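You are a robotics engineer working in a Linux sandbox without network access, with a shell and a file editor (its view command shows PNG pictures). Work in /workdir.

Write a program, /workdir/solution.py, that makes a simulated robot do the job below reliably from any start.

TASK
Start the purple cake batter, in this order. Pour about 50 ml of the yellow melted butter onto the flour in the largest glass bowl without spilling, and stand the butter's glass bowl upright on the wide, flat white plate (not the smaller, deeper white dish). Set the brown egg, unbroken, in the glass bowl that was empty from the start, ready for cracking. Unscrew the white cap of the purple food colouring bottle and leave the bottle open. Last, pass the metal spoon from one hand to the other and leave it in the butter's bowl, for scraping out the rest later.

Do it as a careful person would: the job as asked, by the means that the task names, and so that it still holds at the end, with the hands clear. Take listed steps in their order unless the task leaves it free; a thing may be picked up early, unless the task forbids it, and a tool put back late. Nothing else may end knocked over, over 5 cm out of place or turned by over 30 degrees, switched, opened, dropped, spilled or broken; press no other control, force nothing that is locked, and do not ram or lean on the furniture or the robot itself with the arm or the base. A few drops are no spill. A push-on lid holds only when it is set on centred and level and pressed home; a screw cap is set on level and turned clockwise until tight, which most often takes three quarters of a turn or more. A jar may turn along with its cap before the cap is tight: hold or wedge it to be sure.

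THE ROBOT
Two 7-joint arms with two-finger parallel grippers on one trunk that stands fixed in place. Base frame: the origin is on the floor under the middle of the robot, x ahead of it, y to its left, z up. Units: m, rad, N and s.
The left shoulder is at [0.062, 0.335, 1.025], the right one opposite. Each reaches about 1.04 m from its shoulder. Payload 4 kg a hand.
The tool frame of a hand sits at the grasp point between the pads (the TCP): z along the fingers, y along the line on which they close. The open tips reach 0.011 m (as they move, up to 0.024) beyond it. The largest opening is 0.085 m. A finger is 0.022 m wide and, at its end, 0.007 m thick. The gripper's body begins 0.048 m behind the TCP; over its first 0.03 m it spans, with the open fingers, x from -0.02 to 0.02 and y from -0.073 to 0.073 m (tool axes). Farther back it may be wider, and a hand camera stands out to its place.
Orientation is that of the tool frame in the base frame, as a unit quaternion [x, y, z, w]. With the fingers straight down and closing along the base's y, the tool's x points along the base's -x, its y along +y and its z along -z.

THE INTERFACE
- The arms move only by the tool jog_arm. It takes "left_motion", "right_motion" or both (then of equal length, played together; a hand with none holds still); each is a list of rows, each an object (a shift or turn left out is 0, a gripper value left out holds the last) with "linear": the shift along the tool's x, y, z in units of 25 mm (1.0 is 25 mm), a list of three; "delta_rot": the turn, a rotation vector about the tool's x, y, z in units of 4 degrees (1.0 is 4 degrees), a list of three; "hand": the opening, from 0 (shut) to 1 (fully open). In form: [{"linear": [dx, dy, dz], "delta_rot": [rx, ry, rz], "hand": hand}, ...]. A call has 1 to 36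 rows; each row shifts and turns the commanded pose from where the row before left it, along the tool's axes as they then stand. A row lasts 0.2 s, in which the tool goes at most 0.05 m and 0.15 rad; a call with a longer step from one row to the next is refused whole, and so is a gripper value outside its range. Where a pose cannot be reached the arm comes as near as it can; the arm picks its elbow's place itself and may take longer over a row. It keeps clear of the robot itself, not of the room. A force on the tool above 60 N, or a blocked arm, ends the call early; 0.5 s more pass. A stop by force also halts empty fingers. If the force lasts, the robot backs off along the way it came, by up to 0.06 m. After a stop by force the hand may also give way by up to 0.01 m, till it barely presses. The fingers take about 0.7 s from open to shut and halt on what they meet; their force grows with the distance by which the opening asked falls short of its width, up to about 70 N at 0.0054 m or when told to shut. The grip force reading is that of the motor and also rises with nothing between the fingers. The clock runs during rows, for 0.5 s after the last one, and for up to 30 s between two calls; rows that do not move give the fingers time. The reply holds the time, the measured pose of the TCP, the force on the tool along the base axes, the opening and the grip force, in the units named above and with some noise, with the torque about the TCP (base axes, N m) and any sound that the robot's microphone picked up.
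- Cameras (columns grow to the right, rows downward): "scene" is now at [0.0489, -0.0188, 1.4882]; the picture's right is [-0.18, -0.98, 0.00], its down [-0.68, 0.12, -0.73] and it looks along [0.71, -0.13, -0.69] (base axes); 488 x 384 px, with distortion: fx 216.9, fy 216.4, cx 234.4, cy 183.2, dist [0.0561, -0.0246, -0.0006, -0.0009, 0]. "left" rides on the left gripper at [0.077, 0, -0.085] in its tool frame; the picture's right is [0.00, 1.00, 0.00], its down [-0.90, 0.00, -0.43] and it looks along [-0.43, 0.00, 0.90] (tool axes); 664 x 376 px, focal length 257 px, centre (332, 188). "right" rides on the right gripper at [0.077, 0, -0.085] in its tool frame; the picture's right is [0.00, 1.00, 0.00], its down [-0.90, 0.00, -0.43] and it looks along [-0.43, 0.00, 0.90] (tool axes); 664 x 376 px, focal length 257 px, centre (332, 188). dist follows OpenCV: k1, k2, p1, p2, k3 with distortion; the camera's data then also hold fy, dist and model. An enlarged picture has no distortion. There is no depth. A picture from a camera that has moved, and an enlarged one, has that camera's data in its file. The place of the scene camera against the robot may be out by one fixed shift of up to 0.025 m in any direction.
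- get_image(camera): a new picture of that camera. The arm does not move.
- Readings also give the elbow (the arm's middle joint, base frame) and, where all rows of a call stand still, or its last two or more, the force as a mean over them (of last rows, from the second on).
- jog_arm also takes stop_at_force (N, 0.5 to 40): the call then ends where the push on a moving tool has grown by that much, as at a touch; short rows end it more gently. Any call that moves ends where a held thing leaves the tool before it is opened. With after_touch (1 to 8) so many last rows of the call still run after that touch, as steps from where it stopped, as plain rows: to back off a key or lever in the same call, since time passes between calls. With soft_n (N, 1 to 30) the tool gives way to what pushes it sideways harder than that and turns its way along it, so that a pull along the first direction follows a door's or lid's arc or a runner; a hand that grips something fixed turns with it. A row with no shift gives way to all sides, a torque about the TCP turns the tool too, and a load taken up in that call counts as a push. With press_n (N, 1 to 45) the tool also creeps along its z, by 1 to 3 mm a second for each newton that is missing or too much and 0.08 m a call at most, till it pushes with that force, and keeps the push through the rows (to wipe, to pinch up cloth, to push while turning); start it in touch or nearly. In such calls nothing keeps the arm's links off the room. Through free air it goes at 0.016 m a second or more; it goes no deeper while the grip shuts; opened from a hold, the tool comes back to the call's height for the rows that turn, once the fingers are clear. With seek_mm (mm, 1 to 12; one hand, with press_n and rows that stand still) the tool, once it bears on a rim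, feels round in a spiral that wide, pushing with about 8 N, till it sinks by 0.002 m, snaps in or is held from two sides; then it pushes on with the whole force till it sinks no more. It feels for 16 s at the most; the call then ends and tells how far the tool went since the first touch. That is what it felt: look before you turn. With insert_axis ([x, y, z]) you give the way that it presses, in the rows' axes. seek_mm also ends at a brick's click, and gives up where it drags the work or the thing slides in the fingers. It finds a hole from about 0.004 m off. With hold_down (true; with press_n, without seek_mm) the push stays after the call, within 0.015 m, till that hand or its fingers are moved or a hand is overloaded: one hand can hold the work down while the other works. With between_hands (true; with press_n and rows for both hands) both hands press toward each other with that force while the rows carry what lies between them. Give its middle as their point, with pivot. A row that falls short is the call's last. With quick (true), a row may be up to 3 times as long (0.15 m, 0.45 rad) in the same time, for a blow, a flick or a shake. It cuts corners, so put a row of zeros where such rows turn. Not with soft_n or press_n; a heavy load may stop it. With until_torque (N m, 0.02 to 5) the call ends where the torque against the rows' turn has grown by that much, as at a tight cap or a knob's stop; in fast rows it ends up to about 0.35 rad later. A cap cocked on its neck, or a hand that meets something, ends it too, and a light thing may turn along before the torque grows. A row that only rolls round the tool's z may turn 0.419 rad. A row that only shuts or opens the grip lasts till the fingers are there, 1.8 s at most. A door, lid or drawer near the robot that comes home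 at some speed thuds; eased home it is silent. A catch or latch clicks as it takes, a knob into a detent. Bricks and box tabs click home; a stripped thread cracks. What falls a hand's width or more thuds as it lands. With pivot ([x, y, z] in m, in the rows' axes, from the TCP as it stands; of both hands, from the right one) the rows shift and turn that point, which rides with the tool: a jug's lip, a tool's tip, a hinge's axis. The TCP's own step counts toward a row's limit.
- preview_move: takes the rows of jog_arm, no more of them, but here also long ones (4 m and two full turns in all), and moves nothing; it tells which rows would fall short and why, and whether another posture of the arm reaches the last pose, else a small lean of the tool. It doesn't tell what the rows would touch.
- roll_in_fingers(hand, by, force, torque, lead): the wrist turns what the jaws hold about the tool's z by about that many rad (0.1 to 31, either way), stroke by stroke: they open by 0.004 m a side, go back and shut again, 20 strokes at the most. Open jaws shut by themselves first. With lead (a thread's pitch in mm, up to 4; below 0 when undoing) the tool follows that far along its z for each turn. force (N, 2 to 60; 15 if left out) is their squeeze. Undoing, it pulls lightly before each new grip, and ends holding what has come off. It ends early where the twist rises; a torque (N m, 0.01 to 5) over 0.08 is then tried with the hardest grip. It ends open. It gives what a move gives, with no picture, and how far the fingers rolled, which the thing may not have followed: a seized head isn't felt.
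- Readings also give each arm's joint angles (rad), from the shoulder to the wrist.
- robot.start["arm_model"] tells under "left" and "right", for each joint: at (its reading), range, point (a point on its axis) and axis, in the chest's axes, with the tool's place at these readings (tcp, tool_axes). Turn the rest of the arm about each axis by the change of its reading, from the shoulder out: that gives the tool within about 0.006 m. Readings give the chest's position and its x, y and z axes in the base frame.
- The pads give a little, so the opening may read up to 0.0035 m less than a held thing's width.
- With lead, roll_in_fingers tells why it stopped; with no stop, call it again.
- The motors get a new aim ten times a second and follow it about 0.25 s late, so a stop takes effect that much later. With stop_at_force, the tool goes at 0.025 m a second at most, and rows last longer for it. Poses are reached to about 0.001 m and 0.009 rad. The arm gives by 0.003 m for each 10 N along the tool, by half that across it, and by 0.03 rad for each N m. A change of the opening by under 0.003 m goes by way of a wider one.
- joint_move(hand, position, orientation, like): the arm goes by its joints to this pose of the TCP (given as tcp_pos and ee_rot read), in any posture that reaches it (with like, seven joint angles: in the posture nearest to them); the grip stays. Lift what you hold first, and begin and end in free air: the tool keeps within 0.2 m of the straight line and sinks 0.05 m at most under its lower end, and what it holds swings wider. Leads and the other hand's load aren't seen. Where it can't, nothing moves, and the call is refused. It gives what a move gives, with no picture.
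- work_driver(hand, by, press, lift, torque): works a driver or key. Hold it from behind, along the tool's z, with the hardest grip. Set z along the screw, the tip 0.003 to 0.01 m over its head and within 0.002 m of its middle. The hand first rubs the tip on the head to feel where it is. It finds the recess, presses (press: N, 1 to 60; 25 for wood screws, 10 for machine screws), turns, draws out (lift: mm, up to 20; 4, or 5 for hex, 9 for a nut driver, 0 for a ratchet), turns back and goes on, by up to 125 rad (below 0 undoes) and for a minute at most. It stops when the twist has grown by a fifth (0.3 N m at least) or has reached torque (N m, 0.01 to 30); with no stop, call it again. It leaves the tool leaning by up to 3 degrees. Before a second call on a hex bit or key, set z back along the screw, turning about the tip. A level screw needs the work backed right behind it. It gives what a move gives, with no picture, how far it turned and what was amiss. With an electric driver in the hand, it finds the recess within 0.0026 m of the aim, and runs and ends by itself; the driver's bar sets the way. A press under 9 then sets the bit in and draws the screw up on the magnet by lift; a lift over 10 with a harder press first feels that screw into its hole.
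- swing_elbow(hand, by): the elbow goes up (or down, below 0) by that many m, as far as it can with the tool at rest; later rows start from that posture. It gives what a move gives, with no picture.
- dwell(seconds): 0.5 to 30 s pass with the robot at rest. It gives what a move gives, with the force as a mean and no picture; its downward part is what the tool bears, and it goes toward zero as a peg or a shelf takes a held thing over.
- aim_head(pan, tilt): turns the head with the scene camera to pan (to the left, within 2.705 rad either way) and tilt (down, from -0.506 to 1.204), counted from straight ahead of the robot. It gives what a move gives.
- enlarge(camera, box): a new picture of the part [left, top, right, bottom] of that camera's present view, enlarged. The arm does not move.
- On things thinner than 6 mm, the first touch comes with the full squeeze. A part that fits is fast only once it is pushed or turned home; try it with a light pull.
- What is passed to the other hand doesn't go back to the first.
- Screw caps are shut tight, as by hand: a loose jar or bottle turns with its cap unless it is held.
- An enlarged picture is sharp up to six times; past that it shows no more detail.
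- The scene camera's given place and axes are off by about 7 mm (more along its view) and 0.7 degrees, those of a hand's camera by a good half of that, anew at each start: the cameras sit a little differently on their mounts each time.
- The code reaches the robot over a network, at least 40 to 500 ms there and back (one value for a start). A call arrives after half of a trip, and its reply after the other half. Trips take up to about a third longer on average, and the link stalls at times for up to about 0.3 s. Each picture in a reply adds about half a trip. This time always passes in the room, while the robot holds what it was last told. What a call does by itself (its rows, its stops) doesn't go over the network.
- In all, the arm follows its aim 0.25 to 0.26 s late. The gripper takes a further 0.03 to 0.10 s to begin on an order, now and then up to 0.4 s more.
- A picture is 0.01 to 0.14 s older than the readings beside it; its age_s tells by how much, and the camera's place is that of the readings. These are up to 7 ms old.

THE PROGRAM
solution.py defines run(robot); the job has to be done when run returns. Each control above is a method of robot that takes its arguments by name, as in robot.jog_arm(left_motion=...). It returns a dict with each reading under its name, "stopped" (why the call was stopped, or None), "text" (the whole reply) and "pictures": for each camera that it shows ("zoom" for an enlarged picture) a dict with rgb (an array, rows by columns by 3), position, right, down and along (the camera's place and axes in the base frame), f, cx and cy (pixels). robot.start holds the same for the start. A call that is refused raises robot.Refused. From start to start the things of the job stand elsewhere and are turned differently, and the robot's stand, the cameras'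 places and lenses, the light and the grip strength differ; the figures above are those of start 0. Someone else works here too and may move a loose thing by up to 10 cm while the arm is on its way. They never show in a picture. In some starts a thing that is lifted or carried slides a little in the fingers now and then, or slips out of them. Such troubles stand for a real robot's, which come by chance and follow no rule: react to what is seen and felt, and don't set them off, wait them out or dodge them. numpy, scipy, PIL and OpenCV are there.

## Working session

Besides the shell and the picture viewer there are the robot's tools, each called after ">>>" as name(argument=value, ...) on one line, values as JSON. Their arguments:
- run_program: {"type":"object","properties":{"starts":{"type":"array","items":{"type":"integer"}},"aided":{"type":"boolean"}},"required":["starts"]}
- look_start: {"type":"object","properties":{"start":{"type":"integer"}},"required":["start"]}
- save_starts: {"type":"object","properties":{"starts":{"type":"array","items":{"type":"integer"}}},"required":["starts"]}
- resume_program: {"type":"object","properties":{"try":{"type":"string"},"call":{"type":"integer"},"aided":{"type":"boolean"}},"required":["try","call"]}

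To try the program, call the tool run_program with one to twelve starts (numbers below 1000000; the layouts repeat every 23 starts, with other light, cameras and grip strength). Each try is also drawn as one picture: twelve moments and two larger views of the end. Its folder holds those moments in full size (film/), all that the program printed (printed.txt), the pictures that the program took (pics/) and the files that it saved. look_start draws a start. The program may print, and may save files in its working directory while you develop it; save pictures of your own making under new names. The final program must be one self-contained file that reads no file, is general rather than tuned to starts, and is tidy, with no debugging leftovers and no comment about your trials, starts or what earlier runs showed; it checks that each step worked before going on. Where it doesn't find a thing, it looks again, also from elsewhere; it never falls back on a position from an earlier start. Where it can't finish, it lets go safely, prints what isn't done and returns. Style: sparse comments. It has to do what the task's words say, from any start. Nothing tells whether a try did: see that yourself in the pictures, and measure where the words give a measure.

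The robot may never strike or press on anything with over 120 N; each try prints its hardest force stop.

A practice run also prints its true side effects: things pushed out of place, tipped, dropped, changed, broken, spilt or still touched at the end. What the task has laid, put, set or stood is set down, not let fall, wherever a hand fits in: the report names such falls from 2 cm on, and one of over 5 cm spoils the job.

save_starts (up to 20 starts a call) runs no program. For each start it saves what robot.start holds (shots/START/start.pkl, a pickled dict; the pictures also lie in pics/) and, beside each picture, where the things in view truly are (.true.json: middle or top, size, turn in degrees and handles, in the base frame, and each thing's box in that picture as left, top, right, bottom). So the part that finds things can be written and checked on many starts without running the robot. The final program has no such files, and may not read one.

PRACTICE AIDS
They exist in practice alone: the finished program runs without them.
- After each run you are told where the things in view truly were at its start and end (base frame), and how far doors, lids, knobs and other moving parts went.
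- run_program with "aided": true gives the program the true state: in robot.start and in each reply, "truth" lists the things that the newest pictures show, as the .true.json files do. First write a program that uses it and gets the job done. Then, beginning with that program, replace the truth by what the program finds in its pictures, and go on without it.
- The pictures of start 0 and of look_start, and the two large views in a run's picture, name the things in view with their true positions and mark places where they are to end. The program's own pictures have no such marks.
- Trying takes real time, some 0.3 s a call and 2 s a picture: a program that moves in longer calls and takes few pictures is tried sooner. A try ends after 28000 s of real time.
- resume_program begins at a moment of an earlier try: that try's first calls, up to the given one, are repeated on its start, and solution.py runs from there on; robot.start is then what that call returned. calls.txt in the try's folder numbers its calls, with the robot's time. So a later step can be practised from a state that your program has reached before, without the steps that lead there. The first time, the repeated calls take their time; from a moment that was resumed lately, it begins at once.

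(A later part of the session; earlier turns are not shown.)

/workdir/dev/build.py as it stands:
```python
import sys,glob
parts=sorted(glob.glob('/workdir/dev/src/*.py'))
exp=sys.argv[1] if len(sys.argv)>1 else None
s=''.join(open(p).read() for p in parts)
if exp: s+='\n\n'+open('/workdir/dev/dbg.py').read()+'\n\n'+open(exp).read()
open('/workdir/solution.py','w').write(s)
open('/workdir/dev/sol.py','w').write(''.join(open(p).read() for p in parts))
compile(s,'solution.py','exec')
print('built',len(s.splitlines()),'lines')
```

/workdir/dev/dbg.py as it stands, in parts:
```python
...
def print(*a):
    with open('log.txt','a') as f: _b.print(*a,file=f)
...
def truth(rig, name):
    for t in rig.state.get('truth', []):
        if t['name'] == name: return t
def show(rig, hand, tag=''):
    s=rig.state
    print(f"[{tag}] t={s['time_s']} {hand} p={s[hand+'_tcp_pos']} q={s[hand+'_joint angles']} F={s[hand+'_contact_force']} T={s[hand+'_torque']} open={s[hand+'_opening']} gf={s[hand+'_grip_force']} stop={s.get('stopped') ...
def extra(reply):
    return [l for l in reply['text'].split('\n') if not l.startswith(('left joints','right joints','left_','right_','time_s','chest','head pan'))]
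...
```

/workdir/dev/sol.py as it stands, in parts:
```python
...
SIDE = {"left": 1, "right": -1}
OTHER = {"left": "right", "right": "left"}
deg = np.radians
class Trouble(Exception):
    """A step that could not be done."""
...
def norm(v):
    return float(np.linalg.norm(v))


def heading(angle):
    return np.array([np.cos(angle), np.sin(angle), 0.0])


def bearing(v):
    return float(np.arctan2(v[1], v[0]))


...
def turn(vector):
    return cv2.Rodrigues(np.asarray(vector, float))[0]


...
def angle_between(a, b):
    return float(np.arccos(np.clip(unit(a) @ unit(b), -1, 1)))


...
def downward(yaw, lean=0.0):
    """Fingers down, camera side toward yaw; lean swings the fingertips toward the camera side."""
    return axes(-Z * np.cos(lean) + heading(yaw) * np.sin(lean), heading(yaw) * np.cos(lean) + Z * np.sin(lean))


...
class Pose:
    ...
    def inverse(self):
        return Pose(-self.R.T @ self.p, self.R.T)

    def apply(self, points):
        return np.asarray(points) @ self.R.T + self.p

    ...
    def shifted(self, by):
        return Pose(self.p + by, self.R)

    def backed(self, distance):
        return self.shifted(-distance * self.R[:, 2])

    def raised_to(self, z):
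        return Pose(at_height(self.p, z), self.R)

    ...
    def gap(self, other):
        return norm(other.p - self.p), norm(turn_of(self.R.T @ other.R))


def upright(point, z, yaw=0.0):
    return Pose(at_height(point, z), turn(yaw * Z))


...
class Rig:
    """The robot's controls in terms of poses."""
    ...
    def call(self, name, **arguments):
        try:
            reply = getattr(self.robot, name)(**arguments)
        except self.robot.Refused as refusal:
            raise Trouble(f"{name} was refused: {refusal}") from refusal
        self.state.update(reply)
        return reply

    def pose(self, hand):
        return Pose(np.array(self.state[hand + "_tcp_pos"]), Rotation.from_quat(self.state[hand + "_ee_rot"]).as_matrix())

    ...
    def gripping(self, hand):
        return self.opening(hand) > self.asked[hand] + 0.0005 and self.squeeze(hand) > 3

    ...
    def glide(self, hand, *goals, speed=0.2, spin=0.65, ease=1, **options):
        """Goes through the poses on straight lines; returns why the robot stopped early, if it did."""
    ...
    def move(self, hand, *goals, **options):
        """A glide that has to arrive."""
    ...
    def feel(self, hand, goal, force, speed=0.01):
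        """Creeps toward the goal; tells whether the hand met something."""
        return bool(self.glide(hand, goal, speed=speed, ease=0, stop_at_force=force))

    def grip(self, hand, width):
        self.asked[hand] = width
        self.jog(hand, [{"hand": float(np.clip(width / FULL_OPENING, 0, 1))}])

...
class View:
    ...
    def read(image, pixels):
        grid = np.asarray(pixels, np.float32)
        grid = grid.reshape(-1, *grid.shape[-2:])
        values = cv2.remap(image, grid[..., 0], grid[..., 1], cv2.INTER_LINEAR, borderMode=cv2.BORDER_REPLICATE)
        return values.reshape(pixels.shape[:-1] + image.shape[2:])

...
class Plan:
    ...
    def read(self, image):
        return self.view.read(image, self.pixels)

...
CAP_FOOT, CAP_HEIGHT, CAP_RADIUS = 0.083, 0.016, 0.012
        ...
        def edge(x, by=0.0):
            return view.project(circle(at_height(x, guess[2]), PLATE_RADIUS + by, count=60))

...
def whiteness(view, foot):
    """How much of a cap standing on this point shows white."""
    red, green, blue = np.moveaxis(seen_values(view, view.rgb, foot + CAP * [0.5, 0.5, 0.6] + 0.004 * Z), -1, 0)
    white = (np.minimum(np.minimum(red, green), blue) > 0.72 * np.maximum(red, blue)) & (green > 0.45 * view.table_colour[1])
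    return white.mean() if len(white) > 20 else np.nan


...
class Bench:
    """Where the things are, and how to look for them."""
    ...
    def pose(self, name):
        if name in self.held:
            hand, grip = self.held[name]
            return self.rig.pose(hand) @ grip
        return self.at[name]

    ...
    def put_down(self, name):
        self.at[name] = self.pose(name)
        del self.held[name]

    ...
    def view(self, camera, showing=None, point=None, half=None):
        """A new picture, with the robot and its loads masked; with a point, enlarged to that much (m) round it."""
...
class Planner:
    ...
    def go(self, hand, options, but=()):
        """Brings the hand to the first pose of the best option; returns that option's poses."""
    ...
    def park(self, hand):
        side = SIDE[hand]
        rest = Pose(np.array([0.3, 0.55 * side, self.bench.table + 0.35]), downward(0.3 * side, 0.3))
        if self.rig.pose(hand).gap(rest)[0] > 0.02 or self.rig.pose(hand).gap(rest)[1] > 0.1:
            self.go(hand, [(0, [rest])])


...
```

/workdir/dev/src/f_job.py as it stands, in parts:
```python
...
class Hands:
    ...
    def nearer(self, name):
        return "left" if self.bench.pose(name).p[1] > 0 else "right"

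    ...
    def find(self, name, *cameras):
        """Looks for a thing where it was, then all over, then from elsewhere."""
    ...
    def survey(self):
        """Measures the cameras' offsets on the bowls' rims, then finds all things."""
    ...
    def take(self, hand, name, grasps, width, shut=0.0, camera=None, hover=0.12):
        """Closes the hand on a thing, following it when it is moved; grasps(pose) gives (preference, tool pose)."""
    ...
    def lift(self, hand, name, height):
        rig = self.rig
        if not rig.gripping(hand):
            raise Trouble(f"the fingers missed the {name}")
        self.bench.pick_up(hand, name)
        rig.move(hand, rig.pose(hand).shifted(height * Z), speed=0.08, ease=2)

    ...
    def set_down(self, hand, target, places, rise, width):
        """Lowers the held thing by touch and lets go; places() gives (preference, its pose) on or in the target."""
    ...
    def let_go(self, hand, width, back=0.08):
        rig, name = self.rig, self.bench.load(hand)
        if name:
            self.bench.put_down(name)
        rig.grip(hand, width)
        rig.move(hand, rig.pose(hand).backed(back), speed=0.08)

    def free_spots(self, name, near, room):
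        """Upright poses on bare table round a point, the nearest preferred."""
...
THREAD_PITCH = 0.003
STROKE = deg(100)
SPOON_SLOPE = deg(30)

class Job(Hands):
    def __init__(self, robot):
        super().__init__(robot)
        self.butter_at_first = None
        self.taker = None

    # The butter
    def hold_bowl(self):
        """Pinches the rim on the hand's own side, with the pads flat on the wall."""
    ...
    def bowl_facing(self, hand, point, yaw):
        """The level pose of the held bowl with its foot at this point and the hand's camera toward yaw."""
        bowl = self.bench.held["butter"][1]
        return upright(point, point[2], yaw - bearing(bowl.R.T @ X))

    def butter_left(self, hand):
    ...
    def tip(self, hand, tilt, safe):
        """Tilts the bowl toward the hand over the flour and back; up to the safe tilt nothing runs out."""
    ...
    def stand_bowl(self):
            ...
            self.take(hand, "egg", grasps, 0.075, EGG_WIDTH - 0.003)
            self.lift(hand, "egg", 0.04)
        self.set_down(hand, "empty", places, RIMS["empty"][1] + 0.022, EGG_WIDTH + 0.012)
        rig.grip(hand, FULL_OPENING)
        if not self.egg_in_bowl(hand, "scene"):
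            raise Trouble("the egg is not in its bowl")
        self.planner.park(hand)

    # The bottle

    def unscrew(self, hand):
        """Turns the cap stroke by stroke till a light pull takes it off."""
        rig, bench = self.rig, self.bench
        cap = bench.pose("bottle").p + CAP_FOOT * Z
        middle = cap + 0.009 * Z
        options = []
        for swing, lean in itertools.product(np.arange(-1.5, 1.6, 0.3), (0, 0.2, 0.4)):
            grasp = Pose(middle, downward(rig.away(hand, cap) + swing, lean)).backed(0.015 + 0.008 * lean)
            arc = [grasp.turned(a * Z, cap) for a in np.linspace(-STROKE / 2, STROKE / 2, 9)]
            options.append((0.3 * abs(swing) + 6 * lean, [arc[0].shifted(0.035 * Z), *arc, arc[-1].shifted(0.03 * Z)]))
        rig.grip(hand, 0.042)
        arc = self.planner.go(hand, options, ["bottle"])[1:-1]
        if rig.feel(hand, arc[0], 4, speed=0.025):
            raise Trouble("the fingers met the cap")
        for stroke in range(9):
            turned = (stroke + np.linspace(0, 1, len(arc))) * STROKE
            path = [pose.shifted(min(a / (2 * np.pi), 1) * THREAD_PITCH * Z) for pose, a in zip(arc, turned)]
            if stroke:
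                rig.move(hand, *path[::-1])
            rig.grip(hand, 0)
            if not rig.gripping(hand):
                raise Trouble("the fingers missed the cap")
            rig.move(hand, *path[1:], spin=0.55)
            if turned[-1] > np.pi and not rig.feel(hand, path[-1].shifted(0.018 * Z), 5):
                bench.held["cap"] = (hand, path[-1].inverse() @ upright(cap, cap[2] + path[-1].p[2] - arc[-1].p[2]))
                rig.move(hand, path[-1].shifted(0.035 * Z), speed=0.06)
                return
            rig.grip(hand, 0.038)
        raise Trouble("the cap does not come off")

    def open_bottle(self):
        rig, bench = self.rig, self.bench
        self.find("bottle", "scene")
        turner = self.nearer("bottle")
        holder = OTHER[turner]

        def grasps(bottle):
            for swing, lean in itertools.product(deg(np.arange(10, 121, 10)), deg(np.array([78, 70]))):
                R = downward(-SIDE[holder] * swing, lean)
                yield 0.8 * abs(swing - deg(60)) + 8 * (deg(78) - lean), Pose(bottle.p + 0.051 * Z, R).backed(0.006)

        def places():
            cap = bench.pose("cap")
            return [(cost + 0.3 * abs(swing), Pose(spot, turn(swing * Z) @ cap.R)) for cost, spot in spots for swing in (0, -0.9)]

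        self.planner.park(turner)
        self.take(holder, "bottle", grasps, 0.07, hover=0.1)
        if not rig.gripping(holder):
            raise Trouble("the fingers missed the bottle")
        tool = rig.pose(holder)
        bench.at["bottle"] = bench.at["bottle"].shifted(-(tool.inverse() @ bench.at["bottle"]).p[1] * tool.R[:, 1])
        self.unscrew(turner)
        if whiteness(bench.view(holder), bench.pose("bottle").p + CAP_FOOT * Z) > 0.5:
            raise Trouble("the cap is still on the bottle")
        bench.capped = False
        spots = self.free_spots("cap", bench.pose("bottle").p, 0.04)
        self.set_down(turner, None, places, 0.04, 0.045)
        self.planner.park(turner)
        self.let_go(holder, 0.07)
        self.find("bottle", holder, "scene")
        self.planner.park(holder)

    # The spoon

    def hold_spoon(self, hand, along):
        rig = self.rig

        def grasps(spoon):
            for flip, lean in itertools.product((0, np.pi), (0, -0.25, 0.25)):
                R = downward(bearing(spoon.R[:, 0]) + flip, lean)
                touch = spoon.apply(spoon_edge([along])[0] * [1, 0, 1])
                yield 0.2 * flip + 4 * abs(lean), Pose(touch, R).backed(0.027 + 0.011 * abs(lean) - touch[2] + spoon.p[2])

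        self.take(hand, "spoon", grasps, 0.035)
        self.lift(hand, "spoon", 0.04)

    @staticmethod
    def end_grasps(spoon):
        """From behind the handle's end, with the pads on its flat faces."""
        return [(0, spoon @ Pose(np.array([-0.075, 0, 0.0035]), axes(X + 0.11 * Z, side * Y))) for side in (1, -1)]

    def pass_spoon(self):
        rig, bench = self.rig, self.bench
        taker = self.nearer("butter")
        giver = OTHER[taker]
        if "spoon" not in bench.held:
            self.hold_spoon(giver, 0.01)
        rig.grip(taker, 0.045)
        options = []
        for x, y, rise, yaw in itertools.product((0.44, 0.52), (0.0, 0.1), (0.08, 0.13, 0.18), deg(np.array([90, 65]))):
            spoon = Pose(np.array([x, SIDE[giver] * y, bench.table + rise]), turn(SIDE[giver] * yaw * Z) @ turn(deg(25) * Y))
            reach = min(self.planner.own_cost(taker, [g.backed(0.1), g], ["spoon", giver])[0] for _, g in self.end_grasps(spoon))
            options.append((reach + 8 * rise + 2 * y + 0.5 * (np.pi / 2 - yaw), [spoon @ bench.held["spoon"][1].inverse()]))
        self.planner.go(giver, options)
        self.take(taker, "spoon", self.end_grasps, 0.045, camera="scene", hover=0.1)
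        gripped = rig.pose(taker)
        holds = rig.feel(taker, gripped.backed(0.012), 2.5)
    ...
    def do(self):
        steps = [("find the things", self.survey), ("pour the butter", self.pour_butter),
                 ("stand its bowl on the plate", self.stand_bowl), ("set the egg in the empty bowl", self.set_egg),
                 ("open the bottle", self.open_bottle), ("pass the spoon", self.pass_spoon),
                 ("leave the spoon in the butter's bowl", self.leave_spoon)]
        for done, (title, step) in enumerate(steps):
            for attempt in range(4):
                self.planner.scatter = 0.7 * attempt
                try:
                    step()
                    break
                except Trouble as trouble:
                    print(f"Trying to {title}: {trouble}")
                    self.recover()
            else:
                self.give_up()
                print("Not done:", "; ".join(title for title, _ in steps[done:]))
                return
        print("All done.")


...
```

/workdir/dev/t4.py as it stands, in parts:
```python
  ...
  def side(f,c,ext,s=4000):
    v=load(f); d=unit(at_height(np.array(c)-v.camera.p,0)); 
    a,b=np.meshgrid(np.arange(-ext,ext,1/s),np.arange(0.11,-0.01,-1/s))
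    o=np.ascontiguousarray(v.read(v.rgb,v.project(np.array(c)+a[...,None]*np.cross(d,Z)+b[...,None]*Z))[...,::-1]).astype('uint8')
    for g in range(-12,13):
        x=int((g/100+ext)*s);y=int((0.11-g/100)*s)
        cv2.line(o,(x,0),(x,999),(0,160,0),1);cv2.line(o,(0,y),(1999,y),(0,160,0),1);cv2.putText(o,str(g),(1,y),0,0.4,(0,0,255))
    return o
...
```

```bash
cd /workdir/dev && python3 - <<'EOF'
f=open('src/f_job.py').read()
i=f.index('    # The bottle'); j=f.index('    # The spoon')
f=f[:i]+'''    # The bottle

    def hold_bottle(self, hand):
        """Grips the standing bottle from the hand's own side."""
        rig, bench = self.rig, self.bench

        def grasps(bottle):
            for swing in deg(np.arange(10, 121, 10)):
                for cost, lean, height in ((0, 78, 0.051), (0.6, 74, 0.047)):
                    R = downward(-SIDE[hand] * swing, deg(lean))
                    yield cost + 0.8 * abs(swing - deg(60)), Pose(bottle.p + height * Z, R).backed(0.01)

        self.take(hand, "bottle", grasps, 0.07, hover=0.1)
        if not rig.gripping(hand):
            raise Trouble("the fingers missed the bottle")
        tool = rig.pose(hand)
        bench.at["bottle"] = bench.at["bottle"].shifted(-(tool.inverse() @ bench.at["bottle"]).p[1] * tool.R[:, 1])

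    def shift_bottle(self, hand, shifts):
        tool = self.rig.pose(hand)
        self.lift(hand, "bottle", 0.005)
        options = [(cost, [tool.shifted(shift + 0.005 * Z), tool.shifted(shift)]) for cost, shift in shifts]
        self.rig.move(hand, self.planner.go(hand, options)[1], speed=0.02)
        self.bench.put_down("bottle")

    def unscrew(self, hand):
        """Turns the cap stroke by stroke till a light pull takes it off."""
        rig, bench = self.rig, self.bench
        cap = bench.pose("bottle").p + CAP_FOOT * Z
        along = bearing(rig.pose(OTHER[hand]).R[:, 2])
        options = []
        for flip, swing, stroke in itertools.product((0, np.pi), (0, -0.2, 0.2), deg(np.array([100, 70]))):
            yaws = along + flip + swing + np.linspace(-stroke / 2, stroke / 2, 5)
            arc = [Pose(cap + 0.0245 * Z, downward(yaw)) for yaw in yaws]
            options.append((2 * abs(swing) - 2 * stroke, [arc[0].shifted(0.032 * Z), *arc, arc[-1].shifted(0.032 * Z)]))
        rig.grip(hand, 0.04)
        arc = self.planner.go(hand, options, ["bottle"])[1:-1]
        stroke = arc[0].gap(arc[-1])[1]
        if rig.feel(hand, arc[0], 4, speed=0.025):
            raise Trouble("the fingers met the cap")
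        for count in range(10):
            turns = (count + np.linspace(0, 1, len(arc))) * stroke / (2 * np.pi)
            path = [pose.shifted(min(t, 1) * THREAD_PITCH * Z) for pose, t in zip(arc, turns)]
            if count:
                rig.move(hand, *[pose.raised_to(path[0].p[2]) for pose in arc[::-1]])
            rig.grip(hand, 0)
            if not rig.gripping(hand):
                raise Trouble("the fingers missed the cap")
            rig.move(hand, *path[1:], spin=0.55)
            if turns[-1] > 0.5 and not rig.feel(hand, path[-1].shifted(0.012 * Z), 5):
                bench.held["cap"] = (hand, arc[-1].inverse() @ upright(cap, cap[2]))
                rig.move(hand, arc[-1].shifted(0.032 * Z), speed=0.06)
                return
            rig.grip(hand, 0.038)
        raise Trouble("the cap does not come off")

    def open_bottle(self):
        rig, bench = self.rig, self.bench
        self.find("bottle", "scene")
        self.turner = turner = self.nearer("bottle")
        self.planner.park(turner)
        self.hold_bottle(OTHER[turner])
        self.bottle_home = bottle = bench.pose("bottle").p
        beyond = norm((bottle - rig.chain[turner].shoulder)[:2]) - UPRIGHT_REACH
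        if beyond > 0:
            away = rig.away(turner, bottle)
            shifts = [(abs(a), -(beyond + 0.015) / np.cos(a) * heading(away + a)) for a in (0, -0.4, 0.4, -0.8, 0.8)]
            self.shift_bottle(OTHER[turner], shifts)
        self.unscrew(turner)
        if whiteness(bench.view(OTHER[turner]), bench.pose("bottle").p + (CAP_FOOT + 0.003) * Z) > 0.5:
            raise Trouble("the cap is still on the bottle")
        bench.capped = False

    def lay_cap(self):
        rig, bench, turner = self.rig, self.bench, self.turner
        holder = OTHER[turner]
        if "cap" in bench.held:
            spots = self.free_spots("cap", self.bottle_home, 0.05)
            cap = bench.pose("cap")
            places = [(cost + 0.3 * abs(swing), Pose(spot, turn(swing * Z) @ cap.R)) for cost, spot in spots for swing in (0, -0.9, -1.7)]
            self.set_down(turner, None, lambda: places, 0.04, 0.045)
        self.planner.park(turner)
        if rig.gripping(holder):
            way_back = self.bottle_home - bench.pose("bottle").p
            if norm(way_back) > 0.025:
                self.shift_bottle(holder, [(0, way_back)])
            self.let_go(holder, 0.07)
        self.find("bottle", holder, "scene")
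        self.planner.park(holder)

'''+f[j:]
f=f.replace("STROKE = deg(100)\n","UPRIGHT_REACH = 0.645\n")
f=f.replace("        self.taker = None\n","        self.turner = self.bottle_home = self.taker = None\n")
f=f.replace('''("open the bottle", self.open_bottle), ("pass the spoon", self.pass_spoon),
                 ("leave''','''("open the bottle", self.open_bottle), ("put the cap down", self.lay_cap),
                 ("pass the spoon", self.pass_spoon), ("leave''')
f=f.replace('''        rig.move(hand, rig.pose(hand).backed(back), speed=0.08)

    def free_spots''','''        rig.glide(hand, rig.pose(hand).backed(back), speed=0.08)

    def free_spots''')
open('src/f_job.py','w').write(f)
EOF
cat >> dbg.py <<'EOF'
_N={'butter':'glass butter bowl','empty':'spare glass bowl','mixing':'large glass mixing bowl','plate':'side plate','egg':'egg','bottle':'food colouring bottle','spoon':'spoon','cap':'bottle cap'}
_MID={'butter':0.0285,'empty':0.03,'mixing':0.045,'plate':0.01,'egg':0.0015,'bottle':0.048,'spoon':0.009}
_note=Bench.note
def _noted(self,name,views,near=None):
    t=_time.time(); ok=_note(self,name,views,near); T=truth(self.rig,_N[name])
    s=f"  t={self.rig.state['time_s']} pic{_count[0]} note {name} {views[0].name} {ok}"
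    if ok:
        P=self.pose(name); c=P.apply(_MID[name]*Z); s+=f" at {c} yaw {np.degrees(bearing(P.R[:,0])):.0f} tilt {np.degrees(angle_between(P.R[:,2],Z)):.1f}"
        if T: s+=f" ERR {np.round(1000*(c-T['centre']),1)}"
    if T: s+=f" true {T['centre']} yaw {T['yaw']} tilt {T['tilt']}"
    print(s); return ok
Bench.note=_noted
_count=[0]
_call2=Rig.call
def _logged(self,name,**a):
    r=_call2(self,name,**a); _count[0]+=1
    if name=='jog_arm':
        h='left' if 'left_motion' in a else 'right'; rows=a[h+'_motion']
        if 'hand' in rows[0] or r['stopped'] or 'stop_at_force' in a: show(self,h,f"{_count[0]} {'grip' if 'hand' in rows[0] else 'jog'}")
        odd=[l for l in extra(r) if l and not l.startswith('stopped in row')]
        if odd: print('   text',_count[0],odd)
    return r
Rig.call=_logged
for _n in ('survey','pour_butter','stand_bowl','set_egg','open_bottle','lay_cap','pass_spoon','leave_spoon','recover','give_up'):
    def _wrap(f,n):
        def g(self,*a):
            print(f"=== {n} t={self.rig.state['time_s']} call {_count[0]} {_time.strftime('%H:%M:%S')}")
            with open(f'state_{n}.pkl','wb') as o: _pk.dump(_state(self),o)
            return f(self,*a)
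        return g
    setattr(Job,_n,_wrap(getattr(Job,_n),_n))
def _state(job):
    b=job.bench; P=lambda p:(p.p.tolist(),p.R.tolist())
    return dict(call=_count[0],table=float(b.table),mounts={k:P(v) for k,v in b.mounts.items()},at={k:P(v) for k,v in b.at.items()},held={k:(v[0],P(v[1])) for k,v in b.held.items()},capped=b.capped,
        clutter=b.clutter.round(3).tolist(),edge=None if b.edge is None else b.edge.tolist(),asked=job.rig.asked,
        job={k:(v.tolist() if isinstance(v,np.ndarray) else v) for k,v in job.__dict__.items() if k not in('rig','bench','planner')})
def run(robot):
    try: Job(robot).do()
    except Exception: print(_tb.format_exc()); raise
EOF
cat > e5.py <<'EOF'
def stepwise(self):
    bench=self.bench; hand=self.hold_bowl(); rest=bench.pose('butter').p
    left=self.butter_left(hand); print('W',self.rig.call('dwell',seconds=8)[hand+'_mean force'])
    for a in (44,49,54,59):
        self.tip(hand,deg(a),deg(20))
        yaw=bearing(self.rig.pose(hand).R[:,0])
        self.planner.go(hand,[(0,[self.bowl_facing(hand,rest+0.03*Z,yaw)@bench.held['butter'][1].inverse()])])
        try: left=self.butter_left(hand)
        except Trouble as e: print(e)
        bench.view('scene','butter',bench.pose('butter').p+0.02*Z,0.075)
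        print('STEP',a,left,'W',self.rig.call('dwell',seconds=8)[hand+'_mean force'])
_run=run
def run(robot):
    T={t['name']:t for t in robot.start['truth']}
    if T['egg']['centre'][0]==0.562:
        job=Job(robot); job.survey(); stepwise(job); job.stand_bowl()
    else: _run(robot)
EOF
cd .. && python3 dev/build.py dev/e5.py && cd dev; export OMP_NUM_THREADS=1 OPENBLAS_NUM_THREADS=1; (timeout 500 python3 mock.py 0 1 2 3 4 5 0:2 1:2 2:2 3:2 4:2 5:2 > o1.txt 2>&1 &  timeout 500 python3 mock.py 6 7 8 9 10 11 6:2 7:2 8:2 9:2 10:1 11:2 > o2.txt 2>&1; wait); cut -c1-400 o1.txt o2.txt
```

```text
built 1769 lines
0 None sim 242 cpu 7 swings 2 looks 40 r0.11 r0.67 r0.31 r0.12 r0.0 l0.0 l0.06 l0.0 r0.56 l-1.44 l4.32 l0.0 r0.0 l0.0 l0.64 r0.0 l0.0 r0.19 r0.0 []
1 None sim 255 cpu 8 swings 3 looks 40 r0.0 r0.64 r0.31 r0.0 r0.0 l0.0 l0.06 l0.0 r1.62 r0.0 l-1.65 l4.32 l0.0 r2.5S l0.0 l0.64 r0.0 l0.0 r0.25 r0.16 []
2 None sim 256 cpu 7 swings 3 looks 40 r0.0 r0.62 r0.26 r0.24 r0.0 l0.0 l0.06 l0.0 l0.33 r-2.81 r9.93 r2.5S l0.05 l0.0 l1.04 r0.0 l0.0 r0.19 r0.0 []
3 None sim 240 cpu 6 swings 0 looks 40 r0.0 r0.77 r0.36 r0.0 r0.0 l0.17 l0.3 l0.0 r0.59 l-3.04 l4.45 l0.0 r0.25 l0.0 l0.64 r0.0 l0.0 r0.19 r0.03 []
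4 None sim 237 cpu 7 swings 1 looks 40 r0.0 r0.09 r0.5 r0.13 r0.0 l0.0 l0.06 l0.0 l2.16 r-2.6 r4.78 r0.0 l0.3 l0.63 l0.64 r0.0 l0.0 r0.19 r0.0 []
5 None sim 258 cpu 6 swings 3 looks 40 r0.0 r0.69 r0.31 r0.42 r0.0 l0.0 l0.06 l0.0 l0.87 r-3.07 r4.34 r0.0 l0.05 l0.0 l1.04 r0.0 l2.5S r0.19 r0.0 []
0 2 sim 244 cpu 6 swings 2 looks 40 r1.0 r0.72 r0.38 r0.0 r0.0 l0.0 l0.06 l0.0 r2.13 l-1.46 l4.32 l0.0 r0.01 l0.0 l0.64 r0.0 l0.0 r0.19 r0.0 []
1 2 sim 252 cpu 7 swings 2 looks 40 r0.0 r0.59 r0.31 r0.0 r0.0 l0.0 l0.06 l0.0 r2.29 r1.45 l-2.51 l4.76 l0.0 r0.6 l0.0 l0.64 r0.0 l0.0 r0.19 r0.0 []
2 2 sim 254 cpu 7 swings 3 looks 40 r0.0 r0.63 r0.25 r0.13 r0.0 l0.0 l0.06 l0.0 l0.85 r-2.95 r6.86 r2.5S l0.05 l0.0 l1.04 r0.0 l0.0 r0.19 r0.0 []
3 2 sim 238 cpu 7 swings 0 looks 40 r0.0 r0.64 r0.29 r0.0 r0.11 l0.0 l0.06 l0.0 r1.24 l-2.56 l4.76 l0.0 r0.28 l0.63 l0.64 r0.06 l0.0 r0.24 r0.07 []
4 2 sim 240 cpu 7 swings 1 looks 40 r0.0 r0.75 r0.31 r0.0 r0.0 l0.06 l0.06 l0.0 l2.05 r-2.6 r4.76 r0.0 l0.22 l0.0 l0.64 r0.0 l0.0 r0.19 r0.0 []
5 2 sim 248 cpu 8 swings 2 looks 40 r0.0 r0.62 r0.31 r0.31 r0.0 l0.0 l0.06 l0.0 l0.78 r-3.07 r4.45 r0.0 l0.68 l0.42 l1.04 r0.0 l0.66 r0.19 r0.0 []
6 None sim 256 cpu 7 swings 4 looks 40 r0.0 r0.67 r0.24 r0.0 r0.0 l0.0 l0.06 l0.0 l1.8 r-1.7 r5.19 r2.32 l0.12 l1.42 l1.04 r2.5S l0.0 r0.67 r2.5S []
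7 None sim 248 cpu 7 swings 1 looks 40 r0.0 r0.49 r0.25 r0.0 r0.0 l0.0 l0.06 l0.0 r2.09 l-0.75 l4.67 l0.0 r0.13 l0.0 l0.64 r0.0 l0.0 r0.19 r0.0 []
8 None sim 234 cpu 6 swings 0 looks 40 r0.0 r0.63 r0.25 r0.0 r0.0 l0.03 l0.06 l0.0 l1.49 r-2.56 r4.76 r0.0 l0.01 l0.0 l0.79 r0.0 l0.0 r0.19 r0.17 []
9 None sim 253 cpu 9 swings 0 looks 40 r0.0 r0.53 r0.29 r0.0 r0.0 l0.14 l0.15 l0.0 r2.17 r1.7 l-2.51 l4.86 l0.0 r1.33 r0.23 l0.0 l1.11 r0.0 l1.2 r0.32 r0.05 []
10 None sim 240 cpu 7 swings 1 looks 40 r0.0 r0.65 r0.26 r0.0 r0.0 l0.0 l0.06 l0.0 l0.91 r-3.07 r4.32 r0.0 l0.4 l0.63 l0.64 r0.0 l0.06 r0.32 r0.0 []
11 None sim 242 cpu 7 swings 1 looks 40 r0.0 r0.6 r0.27 r0.0 r0.0 l0.0 l0.06 l0.0 l0.56 r-2.76 r4.86 r0.53 l0.05 l0.0 l1.04 r0.32 l0.0 r0.19 r0.09 []
6 2 sim 259 cpu 6 swings 4 looks 40 r0.0 r0.62 r0.24 r0.0 r0.0 l0.14 l0.06 l0.0 r1.07 l-1.46 l4.32 l0.0 r0.35 l3.71 l1.3 r2.5S l0.0 r0.38 r2.5S []
7 2 sim 238 cpu 6 swings 1 looks 40 r0.0 r0.52 r0.24 r0.0 r0.0 l0.0 l0.06 l0.0 r0.57 l-1.44 l4.32 l0.0 r0.0 l0.63 l0.64 r0.0 l0.0 r0.19 r0.0 []
8 2 sim 234 cpu 6 swings 0 looks 40 r0.0 r0.85 r0.3 r0.12 r0.0 l0.1 l0.06 l0.0 l0.76 r-1.46 r4.36 r0.01 l0.05 l5.02 l0.64 r0.01 l0.0 r0.19 r0.0 []
9 2 sim 254 cpu 10 swings 0 looks 40 r0.0 r0.62 r0.29 r0.0 r0.0 l0.0 l0.16 l0.0 r2.49 r0.17 l-1.33 l5.43 l0.0 r0.09 r0.06 l0.0 l1.24 r0.42 l0.0 r1.76 r0.58 []
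10 1 sim 242 cpu 8 swings 1 looks 40 r0.0 r0.66 r0.31 r0.0 r0.0 l0.0 l0.06 l0.0 l1.14 r-3.07 r4.32 r0.0 l0.69 l0.0 l0.64 r0.0 l0.0 r0.33 r0.0 []
11 2 sim 240 cpu 6 swings 1 looks 40 r0.0 r0.55 r0.24 r0.0 r0.0 l0.0 l0.06 l0.0 l0.61 r-3.07 r4.82 r0.07 l0.05 l0.0 l0.64 r0.0 l0.0 r0.19 r0.0 []
```

```bash
cd /workdir && python3 dev/build.py dev/e5.py
```

```text
built 1769 lines
```

>>> run_program(starts=[0,1,2,3], aided=true)

```text
start 0: the program ran to its end; ended at 267 s after 111 calls; force stops 0; side effects: none; picture: runs/009_start0/film.png
truly, at the start (base frame, m): glass butter bowl middle [0.72, -0.375, 0.878], turned -65.0 degrees; large glass mixing bowl middle [0.823, -0.092, 0.895], turned 104.0 degrees; side plate middle [0.488, -0.359, 0.86], turned -71.0 degrees; egg middle [0.562, 0.322, 0.878], turned -130.0 degrees; spare glass bowl middle [0.664, 0.166, 0.88], turned 97.0 degrees; food colouring bottle middle [0.543, 0.071, 0.898], turned -150.0 degrees; spoon middle [0.42, -0.106, 0.859], turned 4.0 degrees; bottle cap middle [0.543, 0.071, 0.941], turned -150.0 degrees
truly, at the end (base frame, m): glass butter bowl middle [0.488, -0.354, 0.885], turned -41.0 degrees; large glass mixing bowl middle [0.823, -0.092, 0.895], turned 104.0 degrees; side plate middle [0.488, -0.359, 0.86], turned -71.0 degrees; egg middle [0.562, 0.322, 0.878], turned -130.0 degrees; spare glass bowl middle [0.664, 0.166, 0.88], turned 97.0 degrees; food colouring bottle middle [0.543, 0.071, 0.898], turned -150.0 degrees; spoon middle [0.42, -0.106, 0.859], turned 4.0 degrees
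truly, parts that move: kitchen scale tare button slides from 0 (shut) to 2 (open) mm: -0 at the start, -0 to -0 on the way, -0 at the end; fast button slides from 0 (shut) to 3 (open) mm: -0 at the start, -0 to -0 on the way, -0 at the end; slow button slides from 0 (shut) to 3 (open) mm: -0 at the start, -0 to -0 on the way, -0 at the end; kitchen timer dial turns from 0 (shut) to 355 (open) degrees: 0 at the start, 0 to 0 on the way, 0 at the end

start 1: the program ran to its end; ended at 236 s after 125 calls; force stops 0; side effects: none; picture: runs/009_start1/film.png
truly, at the start (base frame, m): glass butter bowl middle [0.733, -0.361, 0.878], turned 156.0 degrees; large glass mixing bowl middle [0.8, 0.001, 0.895], turned -90.0 degrees; side plate middle [0.499, -0.426, 0.86], turned -15.0 degrees; egg middle [0.551, 0.297, 0.878], turned -4.0 degrees; spare glass bowl middle [0.745, 0.395, 0.88], turned -94.0 degrees; food colouring bottle middle [0.649, 0.06, 0.898], turned -39.0 degrees; spoon middle [0.419, -0.093, 0.859], turned -3.0 degrees; bottle cap middle [0.649, 0.06, 0.941], turned -39.0 degrees
truly, at the end (base frame, m): glass butter bowl middle [0.5, -0.423, 0.885], turned -176.0 degrees; large glass mixing bowl middle [0.8, 0.001, 0.895], turned -90.0 degrees; side plate middle [0.499, -0.426, 0.86], turned -15.0 degrees; egg middle [0.587, 0.265, 0.869], turned 65.0 degrees; spare glass bowl middle [0.745, 0.395, 0.88], turned -94.0 degrees; food colouring bottle middle [0.649, 0.06, 0.898], turned -39.0 degrees; spoon middle [0.419, -0.093, 0.859], turned -3.0 degrees
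truly, parts that move: kitchen scale tare button slides from 0 (shut) to 2 (open) mm: -0 at the start, -0 to -0 on the way, -0 at the end; fast button slides from 0 (shut) to 3 (open) mm: -0 at the start, -0 to -0 on the way, -0 at the end; slow button slides from 0 (shut) to 3 (open) mm: -0 at the start, -0 to -0 on the way, -0 at the end; kitchen timer dial turns from 0 (shut) to 355 (open) degrees: 0 at the start, 0 to 0 on the way, 0 at the end

start 2: the program ran to its end; ended at 418 s after 242 calls; force stops 0; side effects: spoon is still touched; picture: runs/009_start2/film.png
truly, at the start (base frame, m): glass butter bowl middle [0.771, -0.227, 0.878], turned -49.0 degrees; large glass mixing bowl middle [0.83, -0.027, 0.895], turned -1.0 degrees; side plate middle [0.497, -0.279, 0.86], turned 5.0 degrees; egg middle [0.452, 0.02, 0.878], turned -113.0 degrees; spare glass bowl middle [0.665, 0.305, 0.88], turned 38.0 degrees; food colouring bottle middle [0.62, -0.079, 0.898], turned 10.0 degrees; spoon middle [0.475, 0.197, 0.859], turned -132.0 degrees; bottle cap middle [0.62, -0.079, 0.941], turned 10.0 degrees
truly, at the end (base frame, m): glass butter bowl middle [0.498, -0.278, 0.885], turned -51.0 degrees; large glass mixing bowl middle [0.83, -0.027, 0.895], turned -1.0 degrees; side plate middle [0.497, -0.279, 0.86], turned 5.0 degrees; egg middle [0.665, 0.318, 0.881], turned -120.0 degrees; spare glass bowl middle [0.665, 0.305, 0.88], turned 38.0 degrees; food colouring bottle middle [0.621, -0.079, 0.898], turned 11.0 degrees; spoon middle [0.489, 0.088, 0.96], turned 89.0 degrees; glass sugar bowl middle [0.886, 0.153, 0.872], turned -90.0 degrees
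truly, parts that move: kitchen scale tare button slides from 0 (shut) to 2 (open) mm: -0 at the start, -0 to -0 on the way, -0 at the end; kitchen timer dial turns from 0 (shut) to 355 (open) degrees: 0 at the start, 0 to 0 on the way, 0 at the end

start 3: the program ran to its end; ended at 344 s after 162 calls; force stops 0; side effects: none; picture: runs/009_start3/film.png
truly, at the start (base frame, m): glass butter bowl middle [0.74, -0.199, 0.878], turned 48.0 degrees; large glass mixing bowl middle [0.8, 0.001, 0.895], turned -90.0 degrees; side plate middle [0.468, -0.31, 0.86], turned -10.0 degrees; egg middle [0.532, 0.022, 0.878], turned 106.0 degrees; spare glass bowl middle [0.668, 0.344, 0.88], turned 57.0 degrees; food colouring bottle middle [0.566, 0.116, 0.898], turned -168.0 degrees; spoon middle [0.434, -0.051, 0.859], turned -77.0 degrees; bottle cap middle [0.566, 0.116, 0.941], turned -168.0 degrees
truly, at the end (base frame, m): glass butter bowl middle [0.47, -0.303, 0.885], turned 62.0 degrees; large glass mixing bowl middle [0.8, 0.001, 0.895], turned -90.0 degrees; side plate middle [0.468, -0.31, 0.86], turned -10.0 degrees; egg middle [0.674, 0.314, 0.877], turned 126.0 degrees; spare glass bowl middle [0.668, 0.343, 0.88], turned 57.0 degrees; food colouring bottle middle [0.566, 0.116, 0.898], turned -166.0 degrees; spoon middle [0.446, -0.347, 0.907], turned 63.0 degrees
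truly, parts that move: kitchen scale tare button slides from 0 (shut) to 2 (open) mm: -0 at the start, -0 to -0 on the way, -0 at the end; kitchen timer dial turns from 0 (shut) to 355 (open) degrees: 0 at the start, 0 to 0 on the way, 0 at the end
```

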